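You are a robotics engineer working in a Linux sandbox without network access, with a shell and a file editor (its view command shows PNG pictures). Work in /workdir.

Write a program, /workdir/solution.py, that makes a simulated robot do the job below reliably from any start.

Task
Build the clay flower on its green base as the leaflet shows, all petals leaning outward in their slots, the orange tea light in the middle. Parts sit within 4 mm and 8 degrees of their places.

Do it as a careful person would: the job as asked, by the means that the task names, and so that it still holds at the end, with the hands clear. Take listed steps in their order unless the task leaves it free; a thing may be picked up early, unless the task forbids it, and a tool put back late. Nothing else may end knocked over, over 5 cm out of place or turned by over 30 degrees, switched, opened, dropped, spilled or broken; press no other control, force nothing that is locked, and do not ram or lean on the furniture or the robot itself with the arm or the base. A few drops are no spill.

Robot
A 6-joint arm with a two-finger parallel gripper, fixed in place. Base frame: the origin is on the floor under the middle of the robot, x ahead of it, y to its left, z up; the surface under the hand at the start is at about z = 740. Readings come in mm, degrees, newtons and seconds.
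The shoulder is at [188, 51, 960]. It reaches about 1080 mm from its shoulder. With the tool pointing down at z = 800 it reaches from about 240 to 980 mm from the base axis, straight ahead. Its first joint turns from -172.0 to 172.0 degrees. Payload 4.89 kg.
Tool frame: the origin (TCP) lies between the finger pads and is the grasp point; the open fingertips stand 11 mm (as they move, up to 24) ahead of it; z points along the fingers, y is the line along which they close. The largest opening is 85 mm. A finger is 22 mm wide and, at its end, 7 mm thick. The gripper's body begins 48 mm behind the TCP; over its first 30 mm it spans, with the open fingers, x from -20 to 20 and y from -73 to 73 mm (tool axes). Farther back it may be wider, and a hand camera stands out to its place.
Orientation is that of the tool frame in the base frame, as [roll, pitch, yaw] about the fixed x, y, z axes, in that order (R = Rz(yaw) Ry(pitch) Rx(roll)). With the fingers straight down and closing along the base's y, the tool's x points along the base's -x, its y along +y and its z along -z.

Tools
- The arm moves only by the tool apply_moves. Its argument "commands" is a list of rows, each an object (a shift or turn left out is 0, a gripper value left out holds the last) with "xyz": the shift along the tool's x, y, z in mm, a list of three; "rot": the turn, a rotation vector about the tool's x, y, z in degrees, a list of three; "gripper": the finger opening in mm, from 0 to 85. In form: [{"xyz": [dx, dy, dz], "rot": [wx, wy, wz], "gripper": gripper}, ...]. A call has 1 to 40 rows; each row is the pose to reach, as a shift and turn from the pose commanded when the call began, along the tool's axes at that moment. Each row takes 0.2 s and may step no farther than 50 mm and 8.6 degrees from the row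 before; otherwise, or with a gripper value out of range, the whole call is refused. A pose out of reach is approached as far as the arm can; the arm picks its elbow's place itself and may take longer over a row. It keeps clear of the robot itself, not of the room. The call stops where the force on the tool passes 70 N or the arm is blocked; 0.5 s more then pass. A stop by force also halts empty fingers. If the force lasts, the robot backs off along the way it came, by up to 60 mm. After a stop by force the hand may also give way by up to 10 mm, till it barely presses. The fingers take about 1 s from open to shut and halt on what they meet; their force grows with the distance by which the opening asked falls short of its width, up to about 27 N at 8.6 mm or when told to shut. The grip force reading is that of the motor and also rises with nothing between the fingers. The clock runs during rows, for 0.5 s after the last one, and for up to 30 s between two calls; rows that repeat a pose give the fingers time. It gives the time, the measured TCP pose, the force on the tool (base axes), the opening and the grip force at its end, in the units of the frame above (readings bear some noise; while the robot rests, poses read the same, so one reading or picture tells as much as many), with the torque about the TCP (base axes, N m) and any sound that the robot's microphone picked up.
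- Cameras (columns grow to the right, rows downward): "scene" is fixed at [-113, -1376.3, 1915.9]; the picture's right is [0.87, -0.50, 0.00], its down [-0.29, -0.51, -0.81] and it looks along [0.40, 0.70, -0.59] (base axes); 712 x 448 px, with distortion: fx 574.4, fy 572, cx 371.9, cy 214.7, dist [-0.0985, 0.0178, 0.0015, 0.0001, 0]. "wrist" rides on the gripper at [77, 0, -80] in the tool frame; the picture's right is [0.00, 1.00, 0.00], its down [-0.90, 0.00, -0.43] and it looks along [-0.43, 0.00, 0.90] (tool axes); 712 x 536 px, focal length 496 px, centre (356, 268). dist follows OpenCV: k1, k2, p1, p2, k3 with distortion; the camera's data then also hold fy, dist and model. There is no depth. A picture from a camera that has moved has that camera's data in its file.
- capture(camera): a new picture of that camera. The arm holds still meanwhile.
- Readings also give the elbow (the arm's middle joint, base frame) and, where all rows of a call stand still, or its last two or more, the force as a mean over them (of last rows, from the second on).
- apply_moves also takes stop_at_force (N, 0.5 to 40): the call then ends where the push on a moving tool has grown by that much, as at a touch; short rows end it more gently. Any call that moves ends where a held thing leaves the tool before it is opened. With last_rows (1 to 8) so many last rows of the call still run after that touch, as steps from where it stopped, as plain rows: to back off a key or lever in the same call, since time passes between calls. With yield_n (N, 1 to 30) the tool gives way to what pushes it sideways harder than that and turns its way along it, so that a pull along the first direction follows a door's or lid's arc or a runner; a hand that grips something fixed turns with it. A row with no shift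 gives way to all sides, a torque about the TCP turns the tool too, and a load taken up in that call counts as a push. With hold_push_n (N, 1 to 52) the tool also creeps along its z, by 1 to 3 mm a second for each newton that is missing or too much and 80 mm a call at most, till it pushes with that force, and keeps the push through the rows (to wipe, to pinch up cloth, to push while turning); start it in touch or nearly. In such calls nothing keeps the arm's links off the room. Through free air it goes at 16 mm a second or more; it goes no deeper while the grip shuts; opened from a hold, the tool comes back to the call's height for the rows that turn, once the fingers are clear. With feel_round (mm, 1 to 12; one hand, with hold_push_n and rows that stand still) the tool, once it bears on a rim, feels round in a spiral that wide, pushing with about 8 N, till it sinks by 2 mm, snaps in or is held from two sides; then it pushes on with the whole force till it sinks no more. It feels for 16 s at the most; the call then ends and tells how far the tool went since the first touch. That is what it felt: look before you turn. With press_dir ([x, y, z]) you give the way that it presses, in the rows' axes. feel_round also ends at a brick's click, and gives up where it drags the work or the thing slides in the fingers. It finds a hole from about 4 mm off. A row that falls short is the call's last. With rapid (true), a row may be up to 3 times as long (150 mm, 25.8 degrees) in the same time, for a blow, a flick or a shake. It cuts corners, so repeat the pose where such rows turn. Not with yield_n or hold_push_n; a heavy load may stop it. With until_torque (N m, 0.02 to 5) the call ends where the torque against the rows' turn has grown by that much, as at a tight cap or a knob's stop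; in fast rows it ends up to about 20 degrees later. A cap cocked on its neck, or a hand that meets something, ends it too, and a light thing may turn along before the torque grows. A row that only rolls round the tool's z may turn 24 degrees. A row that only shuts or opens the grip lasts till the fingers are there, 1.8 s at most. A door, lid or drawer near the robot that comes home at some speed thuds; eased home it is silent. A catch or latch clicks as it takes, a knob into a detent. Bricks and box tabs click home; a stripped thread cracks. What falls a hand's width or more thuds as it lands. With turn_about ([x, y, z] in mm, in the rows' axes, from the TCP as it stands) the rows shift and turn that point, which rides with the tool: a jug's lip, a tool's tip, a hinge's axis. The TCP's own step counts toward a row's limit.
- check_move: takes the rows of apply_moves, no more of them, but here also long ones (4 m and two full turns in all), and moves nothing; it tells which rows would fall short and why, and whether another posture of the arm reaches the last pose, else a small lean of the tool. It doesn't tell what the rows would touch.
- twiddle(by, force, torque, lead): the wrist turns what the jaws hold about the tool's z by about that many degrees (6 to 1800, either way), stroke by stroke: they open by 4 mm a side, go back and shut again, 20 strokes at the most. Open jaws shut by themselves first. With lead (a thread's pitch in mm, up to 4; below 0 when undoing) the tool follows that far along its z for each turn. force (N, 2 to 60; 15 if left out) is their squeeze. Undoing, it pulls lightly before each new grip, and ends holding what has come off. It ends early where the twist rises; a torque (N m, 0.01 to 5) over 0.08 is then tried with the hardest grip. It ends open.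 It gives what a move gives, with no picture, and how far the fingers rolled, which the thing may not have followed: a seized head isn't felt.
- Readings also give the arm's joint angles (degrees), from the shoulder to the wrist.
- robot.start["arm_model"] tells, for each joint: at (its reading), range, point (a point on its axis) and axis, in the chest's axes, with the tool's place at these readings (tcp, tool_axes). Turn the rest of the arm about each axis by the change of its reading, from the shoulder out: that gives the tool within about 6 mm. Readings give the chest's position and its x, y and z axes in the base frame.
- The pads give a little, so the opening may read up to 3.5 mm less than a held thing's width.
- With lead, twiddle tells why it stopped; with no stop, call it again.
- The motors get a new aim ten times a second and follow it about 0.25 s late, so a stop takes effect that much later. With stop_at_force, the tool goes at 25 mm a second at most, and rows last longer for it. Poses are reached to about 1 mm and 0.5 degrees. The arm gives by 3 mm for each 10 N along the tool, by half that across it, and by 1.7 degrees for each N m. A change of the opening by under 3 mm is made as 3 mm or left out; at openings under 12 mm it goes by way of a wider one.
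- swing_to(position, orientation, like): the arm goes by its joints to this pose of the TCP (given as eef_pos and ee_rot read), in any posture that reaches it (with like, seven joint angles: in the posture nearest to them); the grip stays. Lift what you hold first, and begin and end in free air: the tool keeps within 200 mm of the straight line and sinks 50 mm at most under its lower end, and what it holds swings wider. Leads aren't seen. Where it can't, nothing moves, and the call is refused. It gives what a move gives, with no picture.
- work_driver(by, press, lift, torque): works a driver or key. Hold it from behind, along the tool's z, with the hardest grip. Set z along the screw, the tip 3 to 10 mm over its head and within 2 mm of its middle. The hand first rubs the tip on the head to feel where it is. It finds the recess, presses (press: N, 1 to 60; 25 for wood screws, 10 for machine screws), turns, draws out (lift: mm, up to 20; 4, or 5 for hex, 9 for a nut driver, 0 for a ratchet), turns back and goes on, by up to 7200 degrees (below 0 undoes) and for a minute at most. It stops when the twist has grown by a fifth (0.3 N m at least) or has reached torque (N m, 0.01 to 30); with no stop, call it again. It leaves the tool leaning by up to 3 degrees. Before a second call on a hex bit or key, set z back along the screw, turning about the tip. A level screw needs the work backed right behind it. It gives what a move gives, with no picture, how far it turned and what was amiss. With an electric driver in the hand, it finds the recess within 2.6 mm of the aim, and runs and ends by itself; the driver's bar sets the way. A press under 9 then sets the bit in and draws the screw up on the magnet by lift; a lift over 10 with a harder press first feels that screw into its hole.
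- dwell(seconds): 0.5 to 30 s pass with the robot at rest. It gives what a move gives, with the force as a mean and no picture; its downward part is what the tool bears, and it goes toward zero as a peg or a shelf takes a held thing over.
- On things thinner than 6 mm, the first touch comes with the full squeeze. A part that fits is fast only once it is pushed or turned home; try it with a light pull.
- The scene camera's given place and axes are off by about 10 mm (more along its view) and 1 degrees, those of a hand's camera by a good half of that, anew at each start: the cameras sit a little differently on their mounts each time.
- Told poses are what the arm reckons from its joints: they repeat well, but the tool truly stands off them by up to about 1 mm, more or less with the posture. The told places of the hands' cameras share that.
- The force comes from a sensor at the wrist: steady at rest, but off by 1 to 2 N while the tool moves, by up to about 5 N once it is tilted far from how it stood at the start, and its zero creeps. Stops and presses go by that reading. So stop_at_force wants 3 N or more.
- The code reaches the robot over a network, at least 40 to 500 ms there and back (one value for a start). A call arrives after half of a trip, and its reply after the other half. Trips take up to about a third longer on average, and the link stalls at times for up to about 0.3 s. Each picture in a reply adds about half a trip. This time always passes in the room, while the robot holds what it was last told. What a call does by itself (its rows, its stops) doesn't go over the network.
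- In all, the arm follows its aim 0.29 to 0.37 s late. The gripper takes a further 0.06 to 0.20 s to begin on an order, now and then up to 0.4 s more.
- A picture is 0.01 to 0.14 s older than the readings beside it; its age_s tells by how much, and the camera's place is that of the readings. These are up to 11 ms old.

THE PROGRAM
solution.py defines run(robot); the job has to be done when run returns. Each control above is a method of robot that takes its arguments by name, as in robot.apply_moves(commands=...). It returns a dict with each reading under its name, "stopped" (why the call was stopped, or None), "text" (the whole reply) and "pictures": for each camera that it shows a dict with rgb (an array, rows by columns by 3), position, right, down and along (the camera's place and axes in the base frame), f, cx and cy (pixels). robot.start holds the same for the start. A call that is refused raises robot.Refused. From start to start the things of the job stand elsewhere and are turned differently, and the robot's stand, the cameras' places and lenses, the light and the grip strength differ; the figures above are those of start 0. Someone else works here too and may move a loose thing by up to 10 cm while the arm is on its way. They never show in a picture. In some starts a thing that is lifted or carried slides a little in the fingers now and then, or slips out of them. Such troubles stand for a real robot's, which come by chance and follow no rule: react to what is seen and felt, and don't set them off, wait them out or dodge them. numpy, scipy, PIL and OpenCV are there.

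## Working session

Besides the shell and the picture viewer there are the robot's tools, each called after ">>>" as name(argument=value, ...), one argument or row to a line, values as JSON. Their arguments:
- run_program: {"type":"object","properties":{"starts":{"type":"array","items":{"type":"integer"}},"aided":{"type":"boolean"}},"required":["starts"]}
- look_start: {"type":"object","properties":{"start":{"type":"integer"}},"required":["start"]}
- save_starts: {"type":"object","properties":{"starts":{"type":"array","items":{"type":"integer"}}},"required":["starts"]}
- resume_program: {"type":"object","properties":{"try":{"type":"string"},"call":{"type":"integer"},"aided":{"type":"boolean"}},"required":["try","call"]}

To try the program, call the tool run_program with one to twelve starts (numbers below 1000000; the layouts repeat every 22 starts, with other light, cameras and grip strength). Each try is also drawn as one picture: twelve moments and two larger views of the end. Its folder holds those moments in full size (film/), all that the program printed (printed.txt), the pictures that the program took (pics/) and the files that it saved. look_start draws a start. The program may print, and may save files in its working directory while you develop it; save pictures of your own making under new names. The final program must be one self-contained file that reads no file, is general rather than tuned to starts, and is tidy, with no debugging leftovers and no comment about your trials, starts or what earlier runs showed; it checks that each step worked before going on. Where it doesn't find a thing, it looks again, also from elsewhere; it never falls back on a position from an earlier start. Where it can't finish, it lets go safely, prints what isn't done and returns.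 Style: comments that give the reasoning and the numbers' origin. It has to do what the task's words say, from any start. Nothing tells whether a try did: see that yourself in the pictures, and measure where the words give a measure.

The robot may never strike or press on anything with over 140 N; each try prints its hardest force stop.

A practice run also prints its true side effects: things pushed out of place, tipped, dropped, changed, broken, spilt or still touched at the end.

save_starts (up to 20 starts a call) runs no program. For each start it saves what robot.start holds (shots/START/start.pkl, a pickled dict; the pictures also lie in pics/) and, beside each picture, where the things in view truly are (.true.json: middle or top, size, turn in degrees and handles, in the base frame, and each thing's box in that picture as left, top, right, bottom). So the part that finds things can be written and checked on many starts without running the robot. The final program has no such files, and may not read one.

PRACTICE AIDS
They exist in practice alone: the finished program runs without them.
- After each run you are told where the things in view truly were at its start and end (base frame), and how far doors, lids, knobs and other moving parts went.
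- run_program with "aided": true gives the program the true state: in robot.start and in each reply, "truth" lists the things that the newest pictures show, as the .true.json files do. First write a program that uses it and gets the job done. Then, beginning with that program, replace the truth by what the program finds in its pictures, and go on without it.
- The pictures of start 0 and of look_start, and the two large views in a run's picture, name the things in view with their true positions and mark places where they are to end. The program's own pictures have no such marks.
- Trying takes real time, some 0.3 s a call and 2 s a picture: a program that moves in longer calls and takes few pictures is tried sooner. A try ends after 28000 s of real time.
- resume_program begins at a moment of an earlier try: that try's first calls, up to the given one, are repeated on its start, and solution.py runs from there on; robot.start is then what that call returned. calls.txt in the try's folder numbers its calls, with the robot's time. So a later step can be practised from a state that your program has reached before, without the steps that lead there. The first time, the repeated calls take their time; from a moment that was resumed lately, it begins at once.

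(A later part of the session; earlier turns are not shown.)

View /workdir/tmp/b.png

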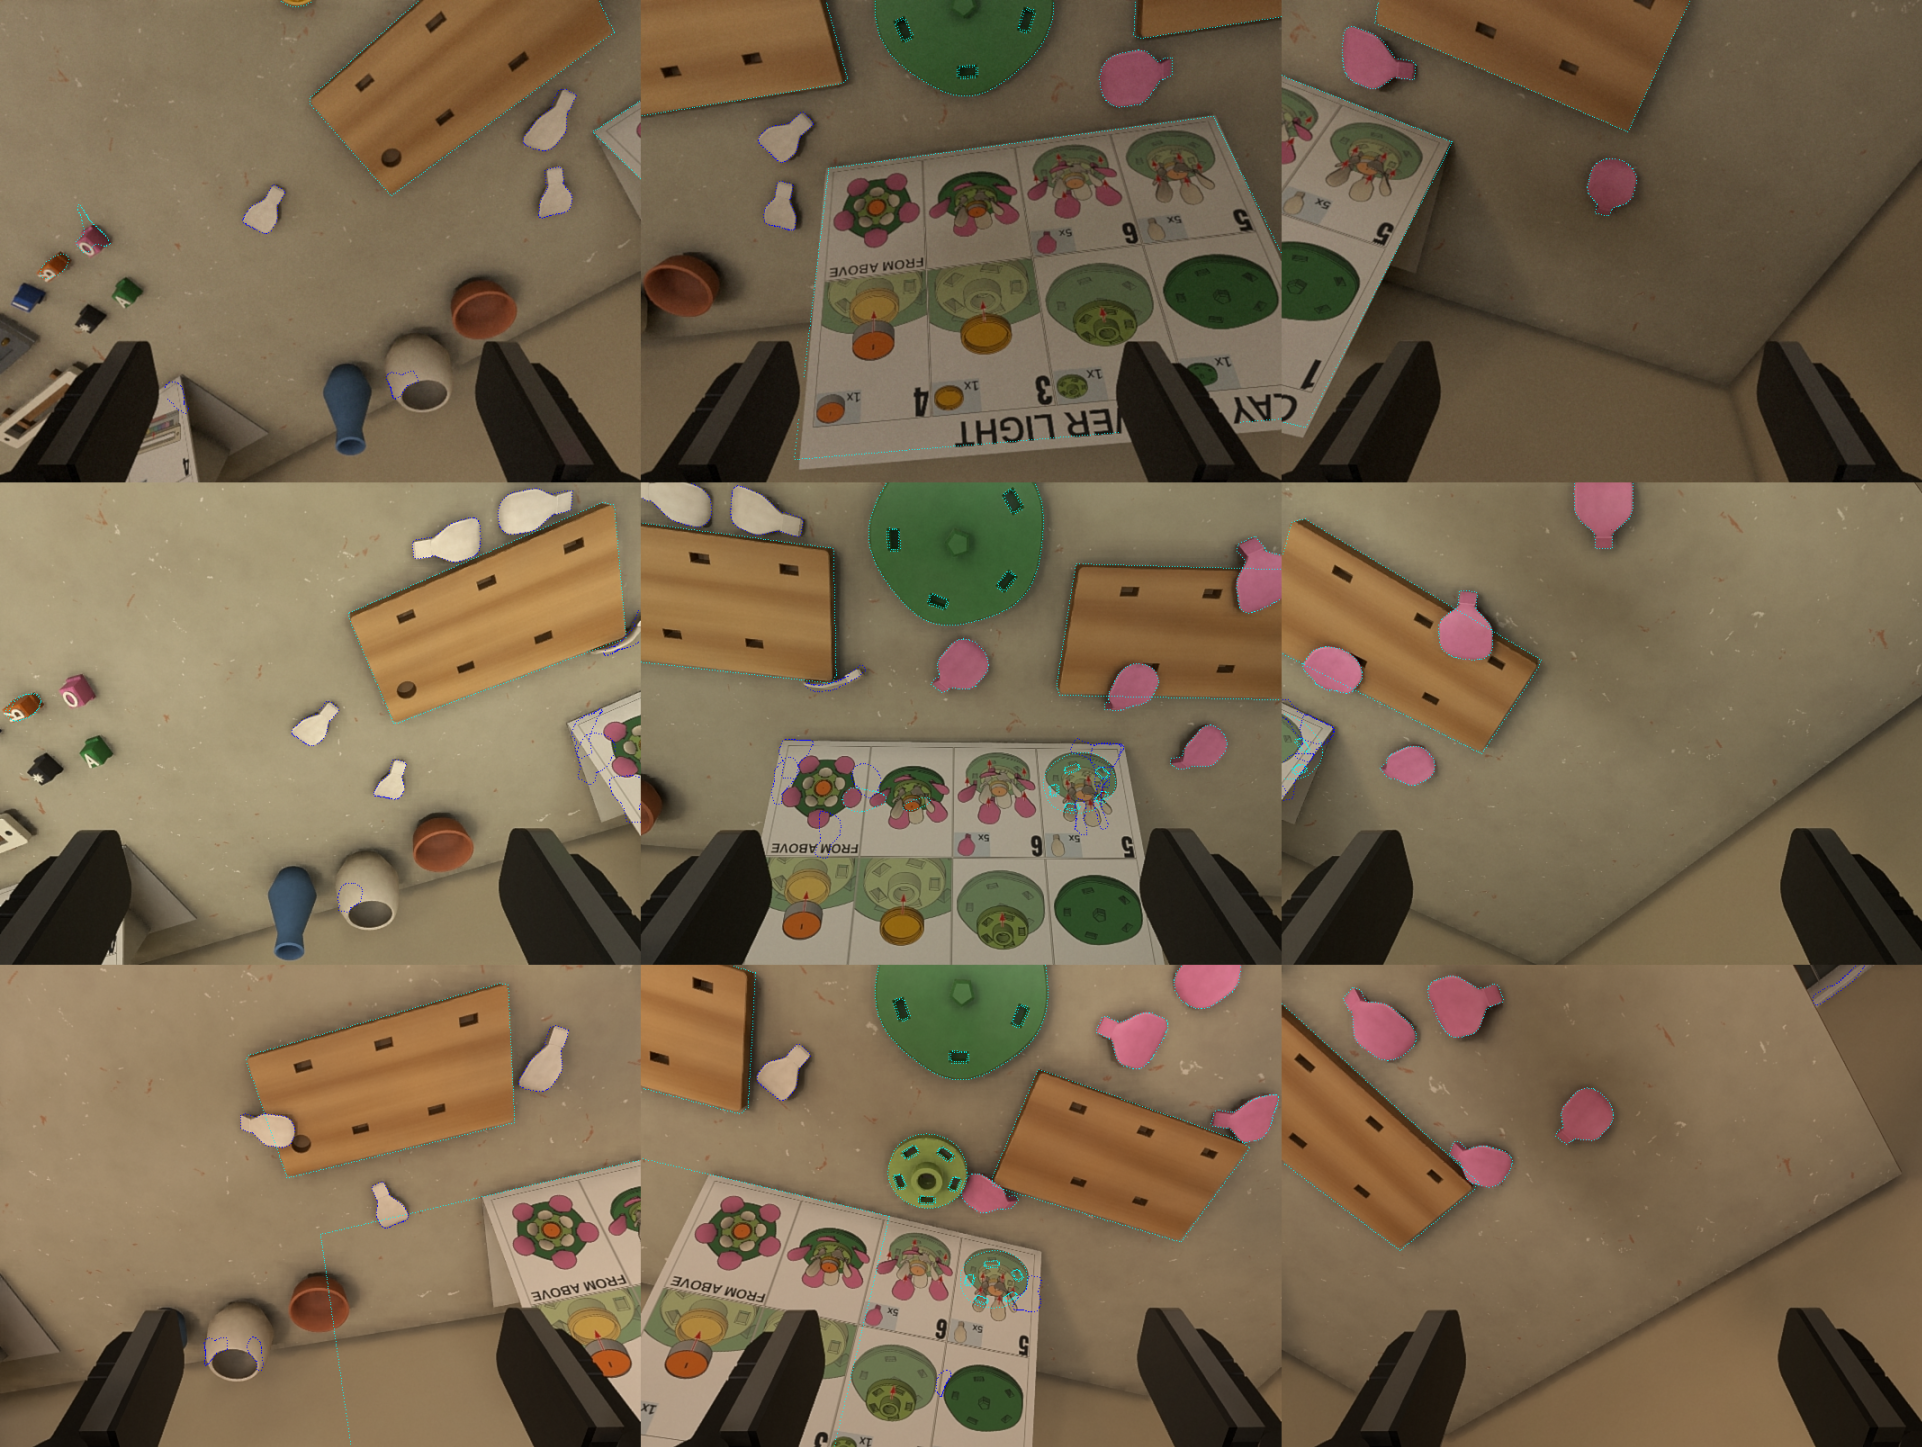

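```bash
cd /workdir; ls; ls src dev runs tmp; wc -l src/*; cat src/a_head.py src/b_arm.py
```

```text
dev
pics
runs
shots
solution.py
src
start0
tmp
dev:
calib_tex.py
col.py
common.py
e1.py
e2.py
e3.py
e4.py
e5.py
fitpetal.py
geo.py
lib0.py
orth.py
rounds.py
t1.py
t2.py
t3.py
t4.py
t5.py
t6.py
t7.py

runs:
002_start1
004_start0
005_start0
006_start4
007_start0
007_start10
007_start12
007_start13
007_start16
007_start19
007_start21
007_start3
007_start7
008_start0
009_start2
009_start5

src:
a_head.py
b_arm.py
c_shapes.py
d_sight.py
e_world.py

tmp:
a.png
all.py
b.png
c.png
fit_large.pkl
fit_small.pkl
l.txt
large.png
s0.pkl
s4.pkl
sheet.py
sheet_scene0.png
sheet_scene1.png
sheet_scene2.png
sheet_scene3.png
sheet_wrist0.png
sheet_wrist1.png
sheet_wrist2.png
sheet_wrist3.png
small.png
world0.pkl
world10.pkl
world12.pkl
world13.pkl
world16.pkl
world19.pkl
world21.pkl
world3.pkl
world7.pkl
   89 src/a_head.py
   61 src/b_arm.py
  141 src/c_shapes.py
  348 src/d_sight.py
  158 src/e_world.py
  797 total
"""Builds the clay flower in the leaflet's order: ring, candle seat, tea light, small petals,
large petals.

Things are found by fitting their outlines to the wrist camera's pictures. Lengths are in mm,
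angles in degrees, and a pose is a 4 x 4 matrix in the robot's base frame.
"""
import functools
import itertools

import cv2
import numpy as np
from scipy.ndimage import map_coordinates
from scipy.spatial import ConvexHull
from scipy.spatial.transform import Rotation

TABLE = 740.0  # height of the table top, from the robot's description
UP = np.array([0.0, 0.0, 1.0])


# ---------------------------------------------------------------- poses

def pose(rotation=None, position=(0, 0, 0)):
    result = np.eye(4)
    if rotation is not None:
        result[:3, :3] = rotation
    result[:3, 3] = position
    return result


def shift(x=0.0, y=0.0, z=0.0):
    return pose(None, (x, y, z))


def turn(axis, degrees):
    """A turn about "x", "y" or "z"."""
    c, s = np.cos(np.radians(degrees)), np.sin(np.radians(degrees))
    i, j = {"x": (1, 2), "y": (2, 0), "z": (0, 1)}[axis]
    result = np.eye(4)
    result[i, i], result[i, j], result[j, i], result[j, j] = c, -s, s, c
    return result


def invert(frame):
    return pose(frame[:3, :3].T, -frame[:3, :3].T @ frame[:3, 3])


def place(frame, points):
    return np.asarray(points) @ frame[:3, :3].T + frame[:3, 3]


def to_step(frame):
    """A pose as six numbers: its shift and its rotation vector."""
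    return np.r_[frame[:3, 3], np.degrees(cv2.Rodrigues(frame[:3, :3])[0].ravel())]


def from_step(step):
    return pose(cv2.Rodrigues(np.radians(step[3:]))[0], step[:3])


def apart(a, b):
    """The distance and the angle between two poses."""
    step = to_step(invert(a) @ b)
    return np.linalg.norm(step[:3]), np.linalg.norm(step[3:])


def between(a, b, share):
    return a @ from_step(to_step(invert(a) @ b) * share)


def unit(vector):
    return vector / np.linalg.norm(vector, axis=-1, keepdims=True)


def bearing(vector):
    return np.degrees(np.arctan2(vector[1], vector[0]))


def heading(degrees):
    return turn("z", degrees)[:3, 0]


def wrap(angle, period=360.0):
    return (angle + period / 2) % period - period / 2


def angle_between(a, b):
    return np.degrees(np.arccos(np.clip(unit(a) @ unit(b), -1, 1)))


# ---------------------------------------------------------------- the arm

# Link sizes and joint ranges as in robot.start["arm_model"]; its third joint is fixed, and is
# left out here.
SHOULDER = np.array([60.0, 0.0, 960.0])
UPPER_ARM, FOREARM, WRIST_ASIDE, WRIST_AHEAD, HAND = 425.0, 392.2, 134.0, 100.0, 242.0
# The elbow keeps off both ends of its range, since stretched it is slow to follow and folded it
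# brings the wrist against the robot's own body. The fifth joint keeps off its singular ends.
JOINT_LOW = np.array([-165.0, -60.0, 8.0, -60.0, 20.0, -174.3])
JOINT_HIGH = np.array([165.0, 105.0, 150.0, 265.0, 160.0, 174.3])
DOWN = turn("y", 180)  # fingers down, the camera on the side of -x


def arm_frames(q):
    """The frames of the elbow, the first wrist joint, the wrist's middle and the tool."""
    elbow = shift(*SHOULDER) @ turn("z", q[0]) @ turn("y", q[1]) @ shift(z=UPPER_ARM)
    first = elbow @ turn("y", q[2]) @ shift(z=FOREARM) @ turn("y", -q[3])
    middle = first @ shift(WRIST_AHEAD, WRIST_ASIDE) @ turn("x", 90 - q[4])
    return elbow, first, middle, middle @ shift(z=-HAND) @ turn("z", -q[5]) @ DOWN


def joints_for(tool, slack=0.0):
    """The joint angles for a tool pose in the posture that the arm starts in, or None."""
    wrist = tool[:3, 3] - HAND * tool[:3, 2] - SHOULDER
    radius = np.hypot(wrist[0], wrist[1])
    if radius < 2 * WRIST_ASIDE:
        return None
    swing = bearing(wrist) - np.degrees(np.arcsin(WRIST_ASIDE / radius))
    rest = turn("z", -swing) @ tool @ DOWN
    pitch = np.arctan2(rest[0, 2], rest[2, 2])
    ahead = np.sqrt(radius ** 2 - WRIST_ASIDE ** 2) - WRIST_AHEAD * np.cos(pitch)
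    above = wrist[2] + WRIST_AHEAD * np.sin(pitch)
    cosine = (ahead ** 2 + above ** 2 - UPPER_ARM ** 2 - FOREARM ** 2) / (2 * UPPER_ARM * FOREARM)
    if abs(cosine) > 1:
        return None
    bend = np.arccos(cosine)
    lean = np.arctan2(ahead, above) - np.arctan2(FOREARM * np.sin(bend),
                                                 UPPER_ARM + FOREARM * cosine)
    q = np.r_[swing, np.degrees([lean, bend, lean + bend - pitch,
                                 np.arccos(np.clip(-rest[1, 2], -1, 1)),
                                 -np.arctan2(rest[1, 0], rest[1, 1])])]
    return q if np.all(q >= JOINT_LOW - slack) and np.all(q <= JOINT_HIGH + slack) else None


def tool_pose(position, azimuth, tilt=0.0):
    """Fingers down, then swung by tilt toward the azimuth, with the camera behind them."""
    return shift(*position) @ turn("z", azimuth) @ turn("y", -tilt) @ DOWN


def outward(position):
    """The azimuth from the arm's first joint to a place."""
    return bearing(np.asarray(position)[:2] - SHOULDER[:2])


def line(a, b, step=45.0, swivel=8.0):
    """Rows from pose a to pose b; a row may step 50 mm and 8.6 degrees at most."""
    distance, angle = apart(a, b)
    count = max(1, int(np.ceil(max(distance / step, angle / swivel))))
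    return [between(a, b, k / count) for k in range(1, count + 1)]
```

```bash
cd /workdir; cat src/c_shapes.py
```

```text
# ---------------------------------------------------------------- shapes
# All sizes of things were measured in close pictures from the wrist camera. A thing's frame
# has its origin in the middle of its underside, as it sits in the finished flower.

def block(xs, ys, zs):
    return np.array(list(itertools.product(xs, ys, zs)), float)


def disc(*levels, lobes=0.0):
    """A round body from (radius, height) pairs, with five lobes if asked, one of them at +y."""
    angle = np.radians(np.arange(0, 360, 6))
    way = np.c_[-np.sin(angle), np.cos(angle), 0 * angle]
    return np.vstack([way * (radius + lobes * np.cos(5 * angle))[:, None] + height * UP
                      for radius, height in levels])


def skin(pieces, spacing):
    """Points all over the faces of convex pieces."""
    points = []
    for piece in pieces:
        for a, b, c in piece[ConvexHull(piece, qhull_options="QJ").simplices]:
            count = int(np.linalg.norm([a - b, b - c, c - a], axis=1).max() / spacing) + 2
            i, j = np.tril_indices(count)
            points.append(a + (np.outer(i, b - a) + np.outer(j, c - b)) / (count - 1))
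    points = np.vstack(points)
    return points[np.unique(np.round(points / spacing * 1.5), axis=0, return_index=True)[1]]


def slot_frames(radius, height):
    return [turn("z", 72 * k) @ shift(0, radius, height) for k in range(5)]


def slot_edges(radius, height):
    """Points on the upper and lower edges of the slots' chamfers, and their ways outward."""
    points, ways = [], []
    for slot in slot_frames(radius, height):
        for half_x, half_y, depth in (9.85, 5.85, 0.0), (8.35, 4.35, -1.5):
            for side in -1, 1:
                edge = [(x, side * half_y, depth) for x in np.linspace(-7, 7, 7)]
                edge += [(side * half_x, y, depth) for y in np.linspace(-3, 3, 4)]
                points.append(place(slot, edge))
                ways += [side * slot[:3, 1]] * 7 + [side * slot[:3, 0]] * 4
    return np.vstack(points), np.array(ways)


class Shape:
    """A kind of thing, as a union of convex pieces."""

    def __init__(self, name, pieces, count=1, period=360, rest=np.eye(4), marks=None,
                 coloured=None, spacing=2.5):
        self.name, self.count = name, count
        self.period = period  # the least turn about z that leaves it the same; 0 if round
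        self.pieces = coloured or pieces  # what shows in the thing's colour
        self.corners = np.vstack(pieces)
        self.skin = skin(pieces, spacing)
        self.middle = (self.corners.min(0) + self.corners.max(0)) / 2
        if period < 360:
            self.middle[:2] = 0
        self.size = 2 * np.linalg.norm(self.corners - self.middle, axis=1).max()
        self.marks = marks  # edges within the outline
        self.rest = rest  # how it lies on a bare table
        self.attitudes = [rest]  # how it is looked for

    def on_table(self, attitude, position=(0, 0), gap=0.0):
        """The pose with this attitude, the middle over position, that touches the table."""
        attitude = pose(attitude[:3, :3])
        middle, lowest = place(attitude, self.middle), place(attitude, self.corners)[:, 2].min()
        return shift(position[0] - middle[0], position[1] - middle[1],
                     TABLE + gap - lowest) @ attitude


def petal(name, blade, lying):
    """A 16 x 8 mm tab along z, and a blade that curves out toward +y.

    Each row of blade is a cut across it: y and z of its middle, its half width, how far its
    edges are cupped inward, and its thickness.
    """
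    blade = np.array(blade)
    along = unit(np.gradient(blade[:, :2], axis=0))
    halves = []
    for (y, z, half, cup, thick), (out, up) in zip(blade, along):
        x = np.array([0, half / 2, half - thick / 2, half - thick / 7, half])
        depth = thick / 2 * np.array([1, 1, 1, 0.7, 0])
        x, depth = np.r_[x, x[:-1]], np.r_[depth, -depth[:-1]]
        depth -= cup * (x / half) ** 2
        halves.append(np.c_[x, y + depth * up, z - depth * out])
    pieces = [np.vstack([block((-6.2, 6.2), (-2.2, 2.2), (0,)),
                         block((-8, 8), (-4, 4), (1.8, 17))])]
    pieces += [np.vstack(pair) * (side, 1, 1) for pair in zip(halves, halves[1:])
               for side in (-1, 1)]
    shape = Shape(name, pieces, count=5, rest=turn("x", -lying), spacing=2.0)
    # It may also lie rolled over, or with either end up on something.
    shape.attitudes = [turn("x", raised) @ turn("y", rolled) @ shape.rest
                       for raised in (0, 20, -20) for rolled in range(0, 360, 30)]
    return shape


BASE = Shape("base", [disc((79, 0), (80, 2), (80, 19), (78, 21), lobes=2),
                      disc((11, 21), (11, 33))], period=72, marks=slot_edges(59, 21))
RING = Shape("ring", [disc((44.5, 0), (45.5, 1), (45.5, 14), (44.5, 15)),
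                      disc((17.7, 15), (17.7, 31))], period=72, marks=slot_edges(34, 15))
SEAT = Shape("candle seat", [disc((9, 0), (10, 1), (10, 10)),
                             disc((22.5, 10), (23.5, 11), (23.5, 21), (22.7, 22))], period=0)
LIGHT = Shape("tea light", [disc((19, 0), (19, 15))], period=0,
              coloured=[disc((18.4, 14.2), (18.4, 14.6))])
for round_part in SEAT, LIGHT:  # either may come to lie tipped if it slips from the fingers
    round_part.attitudes = [turn("x", tipped) for tipped in (0, 20, 40, 65)]
SEAT.attitudes += [turn("x", 90), turn("x", 180)]
SMALL = petal("small petal", lying=72, blade=[
    (-0.2, 16.1, 8.0, 0.4, 5.5), (0.2, 20.1, 9.0, 0.7, 5.4), (1.0, 24.6, 11.3, 1.2, 5.2),
    (2.4, 30.0, 14.8, 2.1, 4.9), (4.1, 35.7, 17.7, 2.8, 4.7), (6.3, 41.4, 18.1, 2.5, 4.4),
    (8.8, 46.8, 18.1, 2.2, 4.2), (11.7, 51.5, 18.0, 2.1, 3.9), (14.7, 55.0, 16.8, 1.9, 3.8),
    (17.4, 57.2, 14.1, 1.6, 3.6), (19.6, 58.5, 10.8, 1.0, 3.5), (21.4, 59.3, 5.0, 0.3, 3.4)])
LARGE = petal("large petal", lying=52, blade=[
    (-1.6, 14.1, 8.4, 0.4, 5.7), (0.2, 18.5, 9.2, 0.5, 5.4), (3.1, 23.1, 15.4, 1.7, 5.0),
    (7.3, 28.2, 22.9, 4.1, 4.6), (12.3, 33.4, 26.2, 5.1, 4.2), (17.5, 38.4, 26.1, 4.5, 3.7),
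    (22.8, 43.3, 26.2, 3.9, 3.3), (28.0, 47.4, 25.5, 3.2, 3.0), (32.6, 50.3, 22.4, 2.2, 2.7),
    (36.4, 52.0, 18.1, 1.4, 2.5), (39.3, 52.7, 13.2, 0.8, 2.3), (41.7, 53.0, 6.2, 0.2, 2.2)])
BOARD = Shape("drying board", [block((-127.5, 127.5), (-68.5, 68.5), (0, 20))], count=2,
              period=180, spacing=3.5)
# An A3 sheet that stands on its long edge and leans back toward +y.
LEAFLET = Shape("leaflet", [block((-210, 210), (0, 1), (0, 297))], rest=turn("x", -27), spacing=8)
PARTS = RING, SEAT, LIGHT, SMALL, LARGE  # in the leaflet's order


def fingertip(opening):
    """How far the fingertips stand ahead of the TCP; they swing on links 57 mm long."""
    return 24 - 57 + np.sqrt(57 ** 2 - (opening / 2 - 6.2) ** 2)


def finger_pieces(opening):
    """The two fingers in the tool frame: each a pad, a thicker root, a knuckle and links."""
    half, tip = opening / 2, fingertip(opening)
    finger = [block((-11, 11), (half, half + 7.5), (tip - 38, tip)),
              np.vstack([block((-8, 8), (half + 7, half + 9), (tip - 38, tip - 10)),
                         block((-8, 8), (half + 14.5,), (tip - 38, tip - 20))]),
              block((-14, 14), (half + 2, half + 31), (tip - 58, tip - 38)),
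              block((-20, 20), (half / 2, 60 + half * 0.31), (-60, tip - 54))]
    return [piece * (1, side, 1) for piece in finger for side in (-1, 1)]
```

```bash
cd /workdir; cat src/d_sight.py
```

```text
# ---------------------------------------------------------------- pictures

def colours(rgb):
    """log(R/G), log(B/G) and log(G); the added 6 counts calm the grain in shadows."""
    logs = np.log(cv2.GaussianBlur(rgb.astype(np.float32), (0, 0), 0.8) + 6)
    return logs[..., 0] - logs[..., 1], logs[..., 2] - logs[..., 1], logs[..., 1]


def sample(image, pixels, beyond=0.0):
    return map_coordinates(image, np.moveaxis(pixels, -1, 0)[::-1], order=1, cval=beyond,
                           output=np.float32)


def grown(mask, radius):
    size = 2 * int(radius) + 1
    kernel = cv2.getStructuringElement(cv2.MORPH_ELLIPSE, (size, size))
    return cv2.dilate(mask.astype(np.uint8), kernel) > 0


def fill(mask, polygon):
    polygon = np.round(np.clip(polygon, -2e4, 2e4) * 16).astype(np.int32)
    cv2.fillConvexPoly(mask, cv2.convexHull(polygon), 1, shift=4)


class Pinhole:
    """A camera at a pose whose axes are the picture's right, its down and the line of sight."""

    def __init__(self, frame, focal, centre, size):
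        self.frame, self.focal, self.centre, self.size = frame, focal, np.array(centre), size

    def project(self, points):
        local = (points - self.frame[:3, 3]) @ self.frame[:3, :3]
        return local[..., :2] / np.maximum(local[..., 2:], 1.0) * self.focal + self.centre

    def meet(self, pixel, height):
        """Where the ray through a pixel meets a level."""
        ray = self.frame[:3, :3] @ np.r_[(np.array(pixel) - self.centre) / self.focal, 1]
        return self.frame[:3, 3] + ray * (height - self.frame[2, 3]) / min(ray[2], -1e-3)

    def scale(self, point):
        """Pixels per mm at a point."""
        return self.focal / max((point - self.frame[:3, 3]) @ self.frame[:3, 2], 1.0)

    def cover(self, pieces, frame):
        """The pixels that convex pieces cover."""
        mask = np.zeros(self.size, np.uint8)
        for piece in pieces:
            fill(mask, self.project(place(frame, piece)))
        return mask > 0

    def outline(self, shape, frame, spacing=3.0):
        """Points of a thing that lie on its outline, and the outline's normals there."""
        pieces = [place(frame, piece) for piece in shape.pieces]
        flats = [self.project(piece) for piece in pieces]
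        low = np.clip(np.vstack(flats).min(0) - 2, 0, self.size[::-1])
        high = np.clip(np.vstack(flats).max(0) + 2, 0, self.size[::-1])
        # Drawn three times as fine, to tell the true outline from seams between the pieces.
        mask = np.zeros(((high - low)[::-1] * 3 + 1).astype(int), np.uint8)
        starts, ends = [], []
        for piece, flat in zip(pieces, flats):
            hull = cv2.convexHull(flat.astype(np.float32), returnPoints=False)[:, 0]
            fill(mask, (flat[hull] - low) * 3)
            starts.append(piece[hull])
            ends.append(piece[np.r_[hull[1:], hull[0]]])
        starts, ends = np.vstack(starts), np.vstack(ends)
        sides = self.project(ends) - self.project(starts)
        lengths = np.minimum(np.linalg.norm(sides, axis=1), 2000) + 1e-6
        reached = np.cumsum(lengths)
        marks = np.arange(0, reached[-1], spacing)
        side = np.searchsorted(reached, marks)
        share = (reached[side] - marks) / lengths[side]
        points = ends[side] + (starts - ends)[side] * share[:, None]
        normals = unit(sides[side] @ [[0, -1], [1, 0]] + 1e-9)
        outer = sample(mask, (self.project(points) + 0.6 * normals - low) * 3, beyond=1) < 0.5
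        return points[outer], normals[outer]


class Eye:
    """What is learnt about the wrist camera: its mount's error and the table's colour."""

    def __init__(self):
        self.error = np.eye(4)
        self.tints = []


class View(Pinhole):
    """A picture from the wrist camera."""

    def __init__(self, picture, tool, opening, eye):
        self.rgb, self.tool, self.opening, self.eye = picture["rgb"], tool, opening, eye
        self.told = pose(np.transpose([picture[k] for k in ("right", "down", "along")]),
                         picture["position"])
        super().__init__(self.told @ eye.error, picture["f"], (picture["cx"], picture["cy"]),
                         self.rgb.shape[:2])
        self.channels = cv2.split(cv2.GaussianBlur(self.rgb.astype(np.float32), (0, 0), 0.6))
        self.masks = {}
        self.aim()

    def aim(self):
        """Applies the mount's error, as far as it is known."""
        self.frame = self.told @ self.eye.error
        self.clear = ~grown(self.cover(finger_pieces(self.opening), self.tool), 5)

    def tint(self):
        """The commonest colour, which is the table's in a view from high up."""
        return [np.median(plane[self.clear]) for plane in colours(self.rgb)[:2]]

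    def mask(self, kind):
        """The pixels that have the colour of a kind of thing, or of the "table".

        Colours are taken relative to the table's, so that shade, exposure and the camera's
        colour cast drop out. The bounds lie between the spreads measured for the kinds.
        """
        if not self.masks:
            red, blue, bright = colours(self.rgb)
            tint = np.median(self.eye.tints, axis=0).astype(np.float32)
            red, blue = red - tint[0], blue - tint[1]
            strength = np.hypot(red, blue)
            # White clay is only 0.09 bluer and 0.37 brighter than the table, whose own sheen
            # varies nearly as much, so it is compared with the table close by.
            plain = (strength < 0.075) & (bright > np.median(bright) - 0.9) & self.clear
            bluer, brighter = (plane - self.surround(plane, plain) for plane in (blue, bright))
            pale = (abs(red) < 0.13) & (blue > -0.05) & (blue < 0.45)
            deep_green = red < 0.2 * blue - 0.22
            self.masks = {
                BASE: deep_green,
                RING: ~deep_green & (red < -0.08) & (blue < -0.06),
                SEAT: (red > 0.06) & (red < 0.2 - 0.12 * blue) & (blue < -0.4),
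                LIGHT: (red > 0.35) & (blue < -0.36),
                SMALL: pale & (bluer + 0.2 * brighter > 0.07),
                LARGE: (red > 0.2) & (blue > 0.1),
                BOARD: (red > 0.11) & (red < 0.42) & (blue < -0.1) & (blue > -0.7),
                LEAFLET: pale & (cv2.blur(blue, (5, 5)) > 0.055) & (brighter > -0.7),
                "table": (strength < 0.12) & (abs(brighter + 0.05) < 0.25)}
        return self.masks[kind]

    @staticmethod
    def surround(plane, chosen):
        """A smooth mean of the chosen pixels round each pixel."""
        weight = chosen[::8, ::8] + np.float32(1e-6)
        mean = (cv2.GaussianBlur(plane[::8, ::8] * weight, (0, 0), 7)
                / cv2.GaussianBlur(weight, (0, 0), 7))
        return cv2.resize(mean, plane.shape[::-1])

    def sees(self, points):
        return sample(self.clear.view(np.uint8), self.project(points)) > 0.5

    def edges(self, pixels, normals, reach, kind=None):
        """How far out along the normals the nearest clear edges lie, and how clear they are.

        With a kind, an edge is where its colour ends; without, any change of colour is one.
        """
        steps = np.arange(-reach - 2, reach + 2.1, 0.5)
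        beside = np.array([-1.2, 0, 1.2])[:, None, None, None] * (normals[:, None, ::-1] * (1, -1))
        spots = pixels[:, None] + normals[:, None] * steps[:, None] + beside
        if kind:
            profile = sample(self.mask(kind).view(np.uint8), spots).mean(0)
            change = profile[:, :-8] + profile[:, 2:-6] - profile[:, 6:-2] - profile[:, 8:]
            change /= 2
        else:
            profile = np.array([sample(plane, spots).mean(0) for plane in self.channels])
            change = np.linalg.norm(profile[..., 3:-5] - profile[..., 5:-3], axis=0)
            change /= 0.12 * profile.mean(axis=(0, 2))[:, None] + 4  # 1 is a plain edge
        steps = steps[4:-4]
        peak = (change[:, 1:-1] >= change[:, :-2]) & (change[:, 1:-1] >= change[:, 2:])
        worth = peak * np.sqrt(np.maximum(change[:, 1:-1], 0)) * (1.5 - abs(steps[1:-1]) / reach)
        rows, best = np.arange(len(pixels)), worth.argmax(1) + 1
        before, top, after = (change[rows, best + k] for k in (-1, 0, 1))
        bend = np.minimum(before - 2 * top + after, -1e-6)
        return (steps[best] + np.clip((before - after) / bend / 4, -0.25, 0.25),
                np.clip(top, 0, 1) * peak[rows, best - 1])


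# ---------------------------------------------------------------- fitting shapes to pictures

# How far a fit may stray from its first guess: shifts along and turns about x, y and z.
ON_TABLE = np.array([30, 30, 0.02, 0.02, 0.02, 20])
ANYHOW = np.array([30, 30, 4, 15, 15, 20])
# The reach of each round's search for edges in pixels, and whether it goes by the colour mask.
ROUGH = [(12, True), (8, True), (5, True), (3, True)]
FINE = [(2.5, False), (2, False), (2, False)]


def visible_edges(shape, frame, view, with_marks):
    points, normals = view.outline(shape, frame)
    if with_marks and shape.marks:
        marks, ways = place(frame, shape.marks[0]), shape.marks[1] @ frame[:3, :3].T
        along = view.project(marks + np.cross(ways, frame[:3, 2])) - view.project(marks)
        points = np.vstack([points, marks])
        normals = np.vstack([normals, unit(along @ [[0, -1], [1, 0]] + 1e-9)])
    seen = view.sees(points)
    return points[seen], normals[seen]


def refine(shape, frame, views, slack, rounds, axes=np.eye(3), calibrate=False):
    """Moves a thing till its edges lie on those in the views (Gauss-Newton, robust weights).

    slack is given in axes. With calibrate, the error of the camera's mount is fitted too.
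    """
    pivot = pose(axes, place(frame, shape.middle))
    first, moved = invert(pivot) @ frame, np.zeros(12)
    eye = views[0].eye
    mount = eye.error
    # The mount is said to be off by some 5 mm (more along the view) and half a degree.
    slack = np.r_[slack, (5, 5, 15, 0.7, 0.7, 0.7) if calibrate else np.full(6, 1e-6)]
    for reach, by_colour in rounds:
        slopes, gaps, weights = [np.zeros((0, 12))], [[]], [[]]
        for view in views:
            points, normals = visible_edges(shape, frame, view, not by_colour)
            if len(points) == 0:
                continue
            gap, clarity = view.edges(view.project(points), normals, reach,
                                      shape if by_colour else None)
            local = place(invert(view.frame), points)
            pull = np.c_[normals, -(normals * local[:, :2]).sum(1) / local[:, 2]]
            pull *= view.focal / local[:, 2:]
            push = pull @ view.frame[:3, :3].T
            lever = np.cross(points - place(frame, shape.middle), push)
            slopes.append(np.c_[push @ axes, np.radians(lever @ axes),
                                -pull, -np.radians(np.cross(local, pull))])
            gaps.append(gap)
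            weights.append(clarity)
        slopes, gaps, weights = np.vstack(slopes), np.concatenate(gaps), np.concatenate(weights)
        step = np.zeros(12)
        for width in reach, reach / 2, reach / 3, reach / 3:
            # Neighbouring edge points err alike, so each counts for a fifth.
            weight = weights / (1 + ((gaps - slopes @ step) / width) ** 2) ** 2 / 5
            step = np.linalg.solve((slopes.T * weight) @ slopes + np.diag(slack ** -2.0),
                                   (slopes.T * weight) @ gaps - moved / slack ** 2)
        moved += step
        frame = pivot @ from_step(moved[:6]) @ first
        if calibrate:
            eye.error = mount @ from_step(moved[6:])
            for view in views:
                view.aim()
    return frame


def match(shape, frame, views, by_colour=True):
    """How well a pose agrees with the views, from 0 to 1.

    It is the share of the outline that lies on edges. By colour, the thing's colour must also
    fill the outline and not run on beyond it.
    """
    hits, filled = [], []
    for view in views:
        points, normals = visible_edges(shape, frame, view, not by_colour)
        if len(points) > 10:
            pixels = view.project(points)
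            gap, clarity = view.edges(pixels, normals, 3)
            hit = np.minimum(2 * clarity, 1) / (1 + (gap / 1.5) ** 2)
            if by_colour:
                hit *= 1 - sample(view.mask(shape).view(np.uint8), pixels + 3 * normals)
                filled.append(view.mask(shape)[view.cover(shape.pieces, frame) & view.clear])
            hits.append(hit)
    if not hits:
        return 0.0
    return np.concatenate(hits).mean() * (np.concatenate(filled).mean() ** 0.5 if filled else 1)


@functools.cache
def probes(shape):
    """For each attitude and turn: the pose, and points just within and just outside the thing."""
    above = Pinhole(shift(z=TABLE + 1e4) @ DOWN, 1e6 / shape.size, (100, 100), (200, 200))
    poses, within, outside = [], [], []
    for attitude in shape.attitudes:
        frame = shape.on_table(attitude)
        points, normals = above.outline(shape, frame, spacing=1)
        chosen = np.linspace(0, len(points) - 1, 36).astype(int)
        ways = np.c_[normals[chosen], np.zeros(36)] @ DOWN[:3, :3] * shape.size / 25
        core = place(frame, shape.skin[np.linspace(0, len(shape.skin) - 1, 12).astype(int)])
        period = shape.period if attitude is shape.attitudes[0] else 360
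        for angle in range(0, max(period, 1), 4 if shape.size > 200 else 12):
            poses.append(turn("z", angle) @ frame)
            within.append(place(turn("z", angle), np.vstack([points[chosen] - ways, core])))
            outside.append(place(turn("z", angle), points[chosen] + 1.3 * ways))
    return np.array(poses), np.array(within), np.array(outside)


def guesses(shape, views, spot, level):
    """Scored poses near a spot at which the thing's colour fills its outline and ends there.

    Each view votes on a grid of places, +1 where it shows the colour and -1 where it doesn't.
    """
    poses, within, outside = probes(shape)
    cell = shape.size / 32
    counts = 69, 69, int((max(within[..., 2].max(), outside[..., 2].max()) - TABLE) / cell) + 2
    corner = np.array([spot[0] - 34 * cell, spot[1] - 34 * cell, TABLE + level])
    grid = np.moveaxis(np.indices(counts), 0, -1) * cell + corner
    votes = sum(sample(np.int8(view.clear) * (2 * np.int8(view.mask(shape)) - 1),
                       view.project(grid)) for view in views).ravel() / len(views)
    strides = np.array([counts[1] * counts[2], counts[2], 1])
    shifts = block(range(-12, 13, 2), range(-12, 13, 2), (0,))
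    offsets = ((shifts + (34, 34, 0)) @ strides).astype(int)
    scores = 0
    for points, sign in (within, 0.5), (outside, -0.5):
        cells = np.round((points - TABLE * UP) / cell).astype(int) @ strides
        scores += sign * np.array([votes[row + offsets[:, None]].mean(1) for row in cells])
    return [(row.max(), shift(*spot[:2], level) @ shift(*shifts[row.argmax()] * cell) @ frame)
            for row, frame in zip(scores, poses)]


def turned_to_slots(shape, frame, views):
    """Turns a round thing till its slots lie on the sharpest changes of brightness."""
    slopes = [np.hypot(*np.gradient(view.channels[1])) * view.clear for view in views]
    return max((frame @ turn("z", angle) for angle in np.arange(-36, 36, 1.0)),
               key=lambda turned: sum(
                   np.sqrt(sample(slope, view.project(place(turned, shape.marks[0])))).sum()
                   for slope, view in zip(slopes, views)))


def settle(shape, frame, views):
    """Fits a loose thing from a guess; gives the match and the pose.

    Most things lie plainly on the table, so any other pose has to match clearly better.
    """
    fits = []
    if len(shape.attitudes) > 1:
        frame = refine(shape, frame, views, ANYHOW, ROUGH + FINE)
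        afloat = abs(place(frame, shape.corners)[:, 2].min() - TABLE) > 4
        fits.append((match(shape, frame, views) - 0.04 - 0.05 * afloat, frame))
    if angle_between(frame[2, :3], shape.rest[2, :3]) < 15:
        level = turn("z", bearing(frame[:3, 0])) @ shape.rest
        frame = shape.on_table(level, place(frame, shape.middle))
        frame = refine(shape, frame, views, ON_TABLE, ROUGH)
        if shape.marks:
            frame = turned_to_slots(shape, frame, views)
        frame = refine(shape, frame, views, ON_TABLE, FINE)
        fits.append((match(shape, frame, views), frame))
    return max(fits, key=lambda fit: fit[0])


def locate(shape, views, spot):
    """Fits a thing of unknown pose near a spot; gives the match and the pose."""
    scored = guesses(shape, views, spot, 0)
    plain = [guess for guess in scored if np.allclose(guess[1][2, :3], shape.rest[2, :3])]
    tried = [max(plain, key=lambda guess: guess[0])[1]]
    if len(shape.attitudes) > 1:
        scored += guesses(shape, views, spot, 20)  # on top of a board or of the base
        scored.sort(key=lambda guess: -guess[0])
        for score, frame in scored[:150]:
            unlike = [apart(frame, other)[1] if shape.period
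                      else angle_between(frame[:3, 2], other[:3, 2]) for other in tried]
            if len(tried) < 6 and score > 0.3 and min(unlike) > 25:
                tried.append(frame)
    return max((settle(shape, frame, views) for frame in tried), key=lambda fit: fit[0])
```

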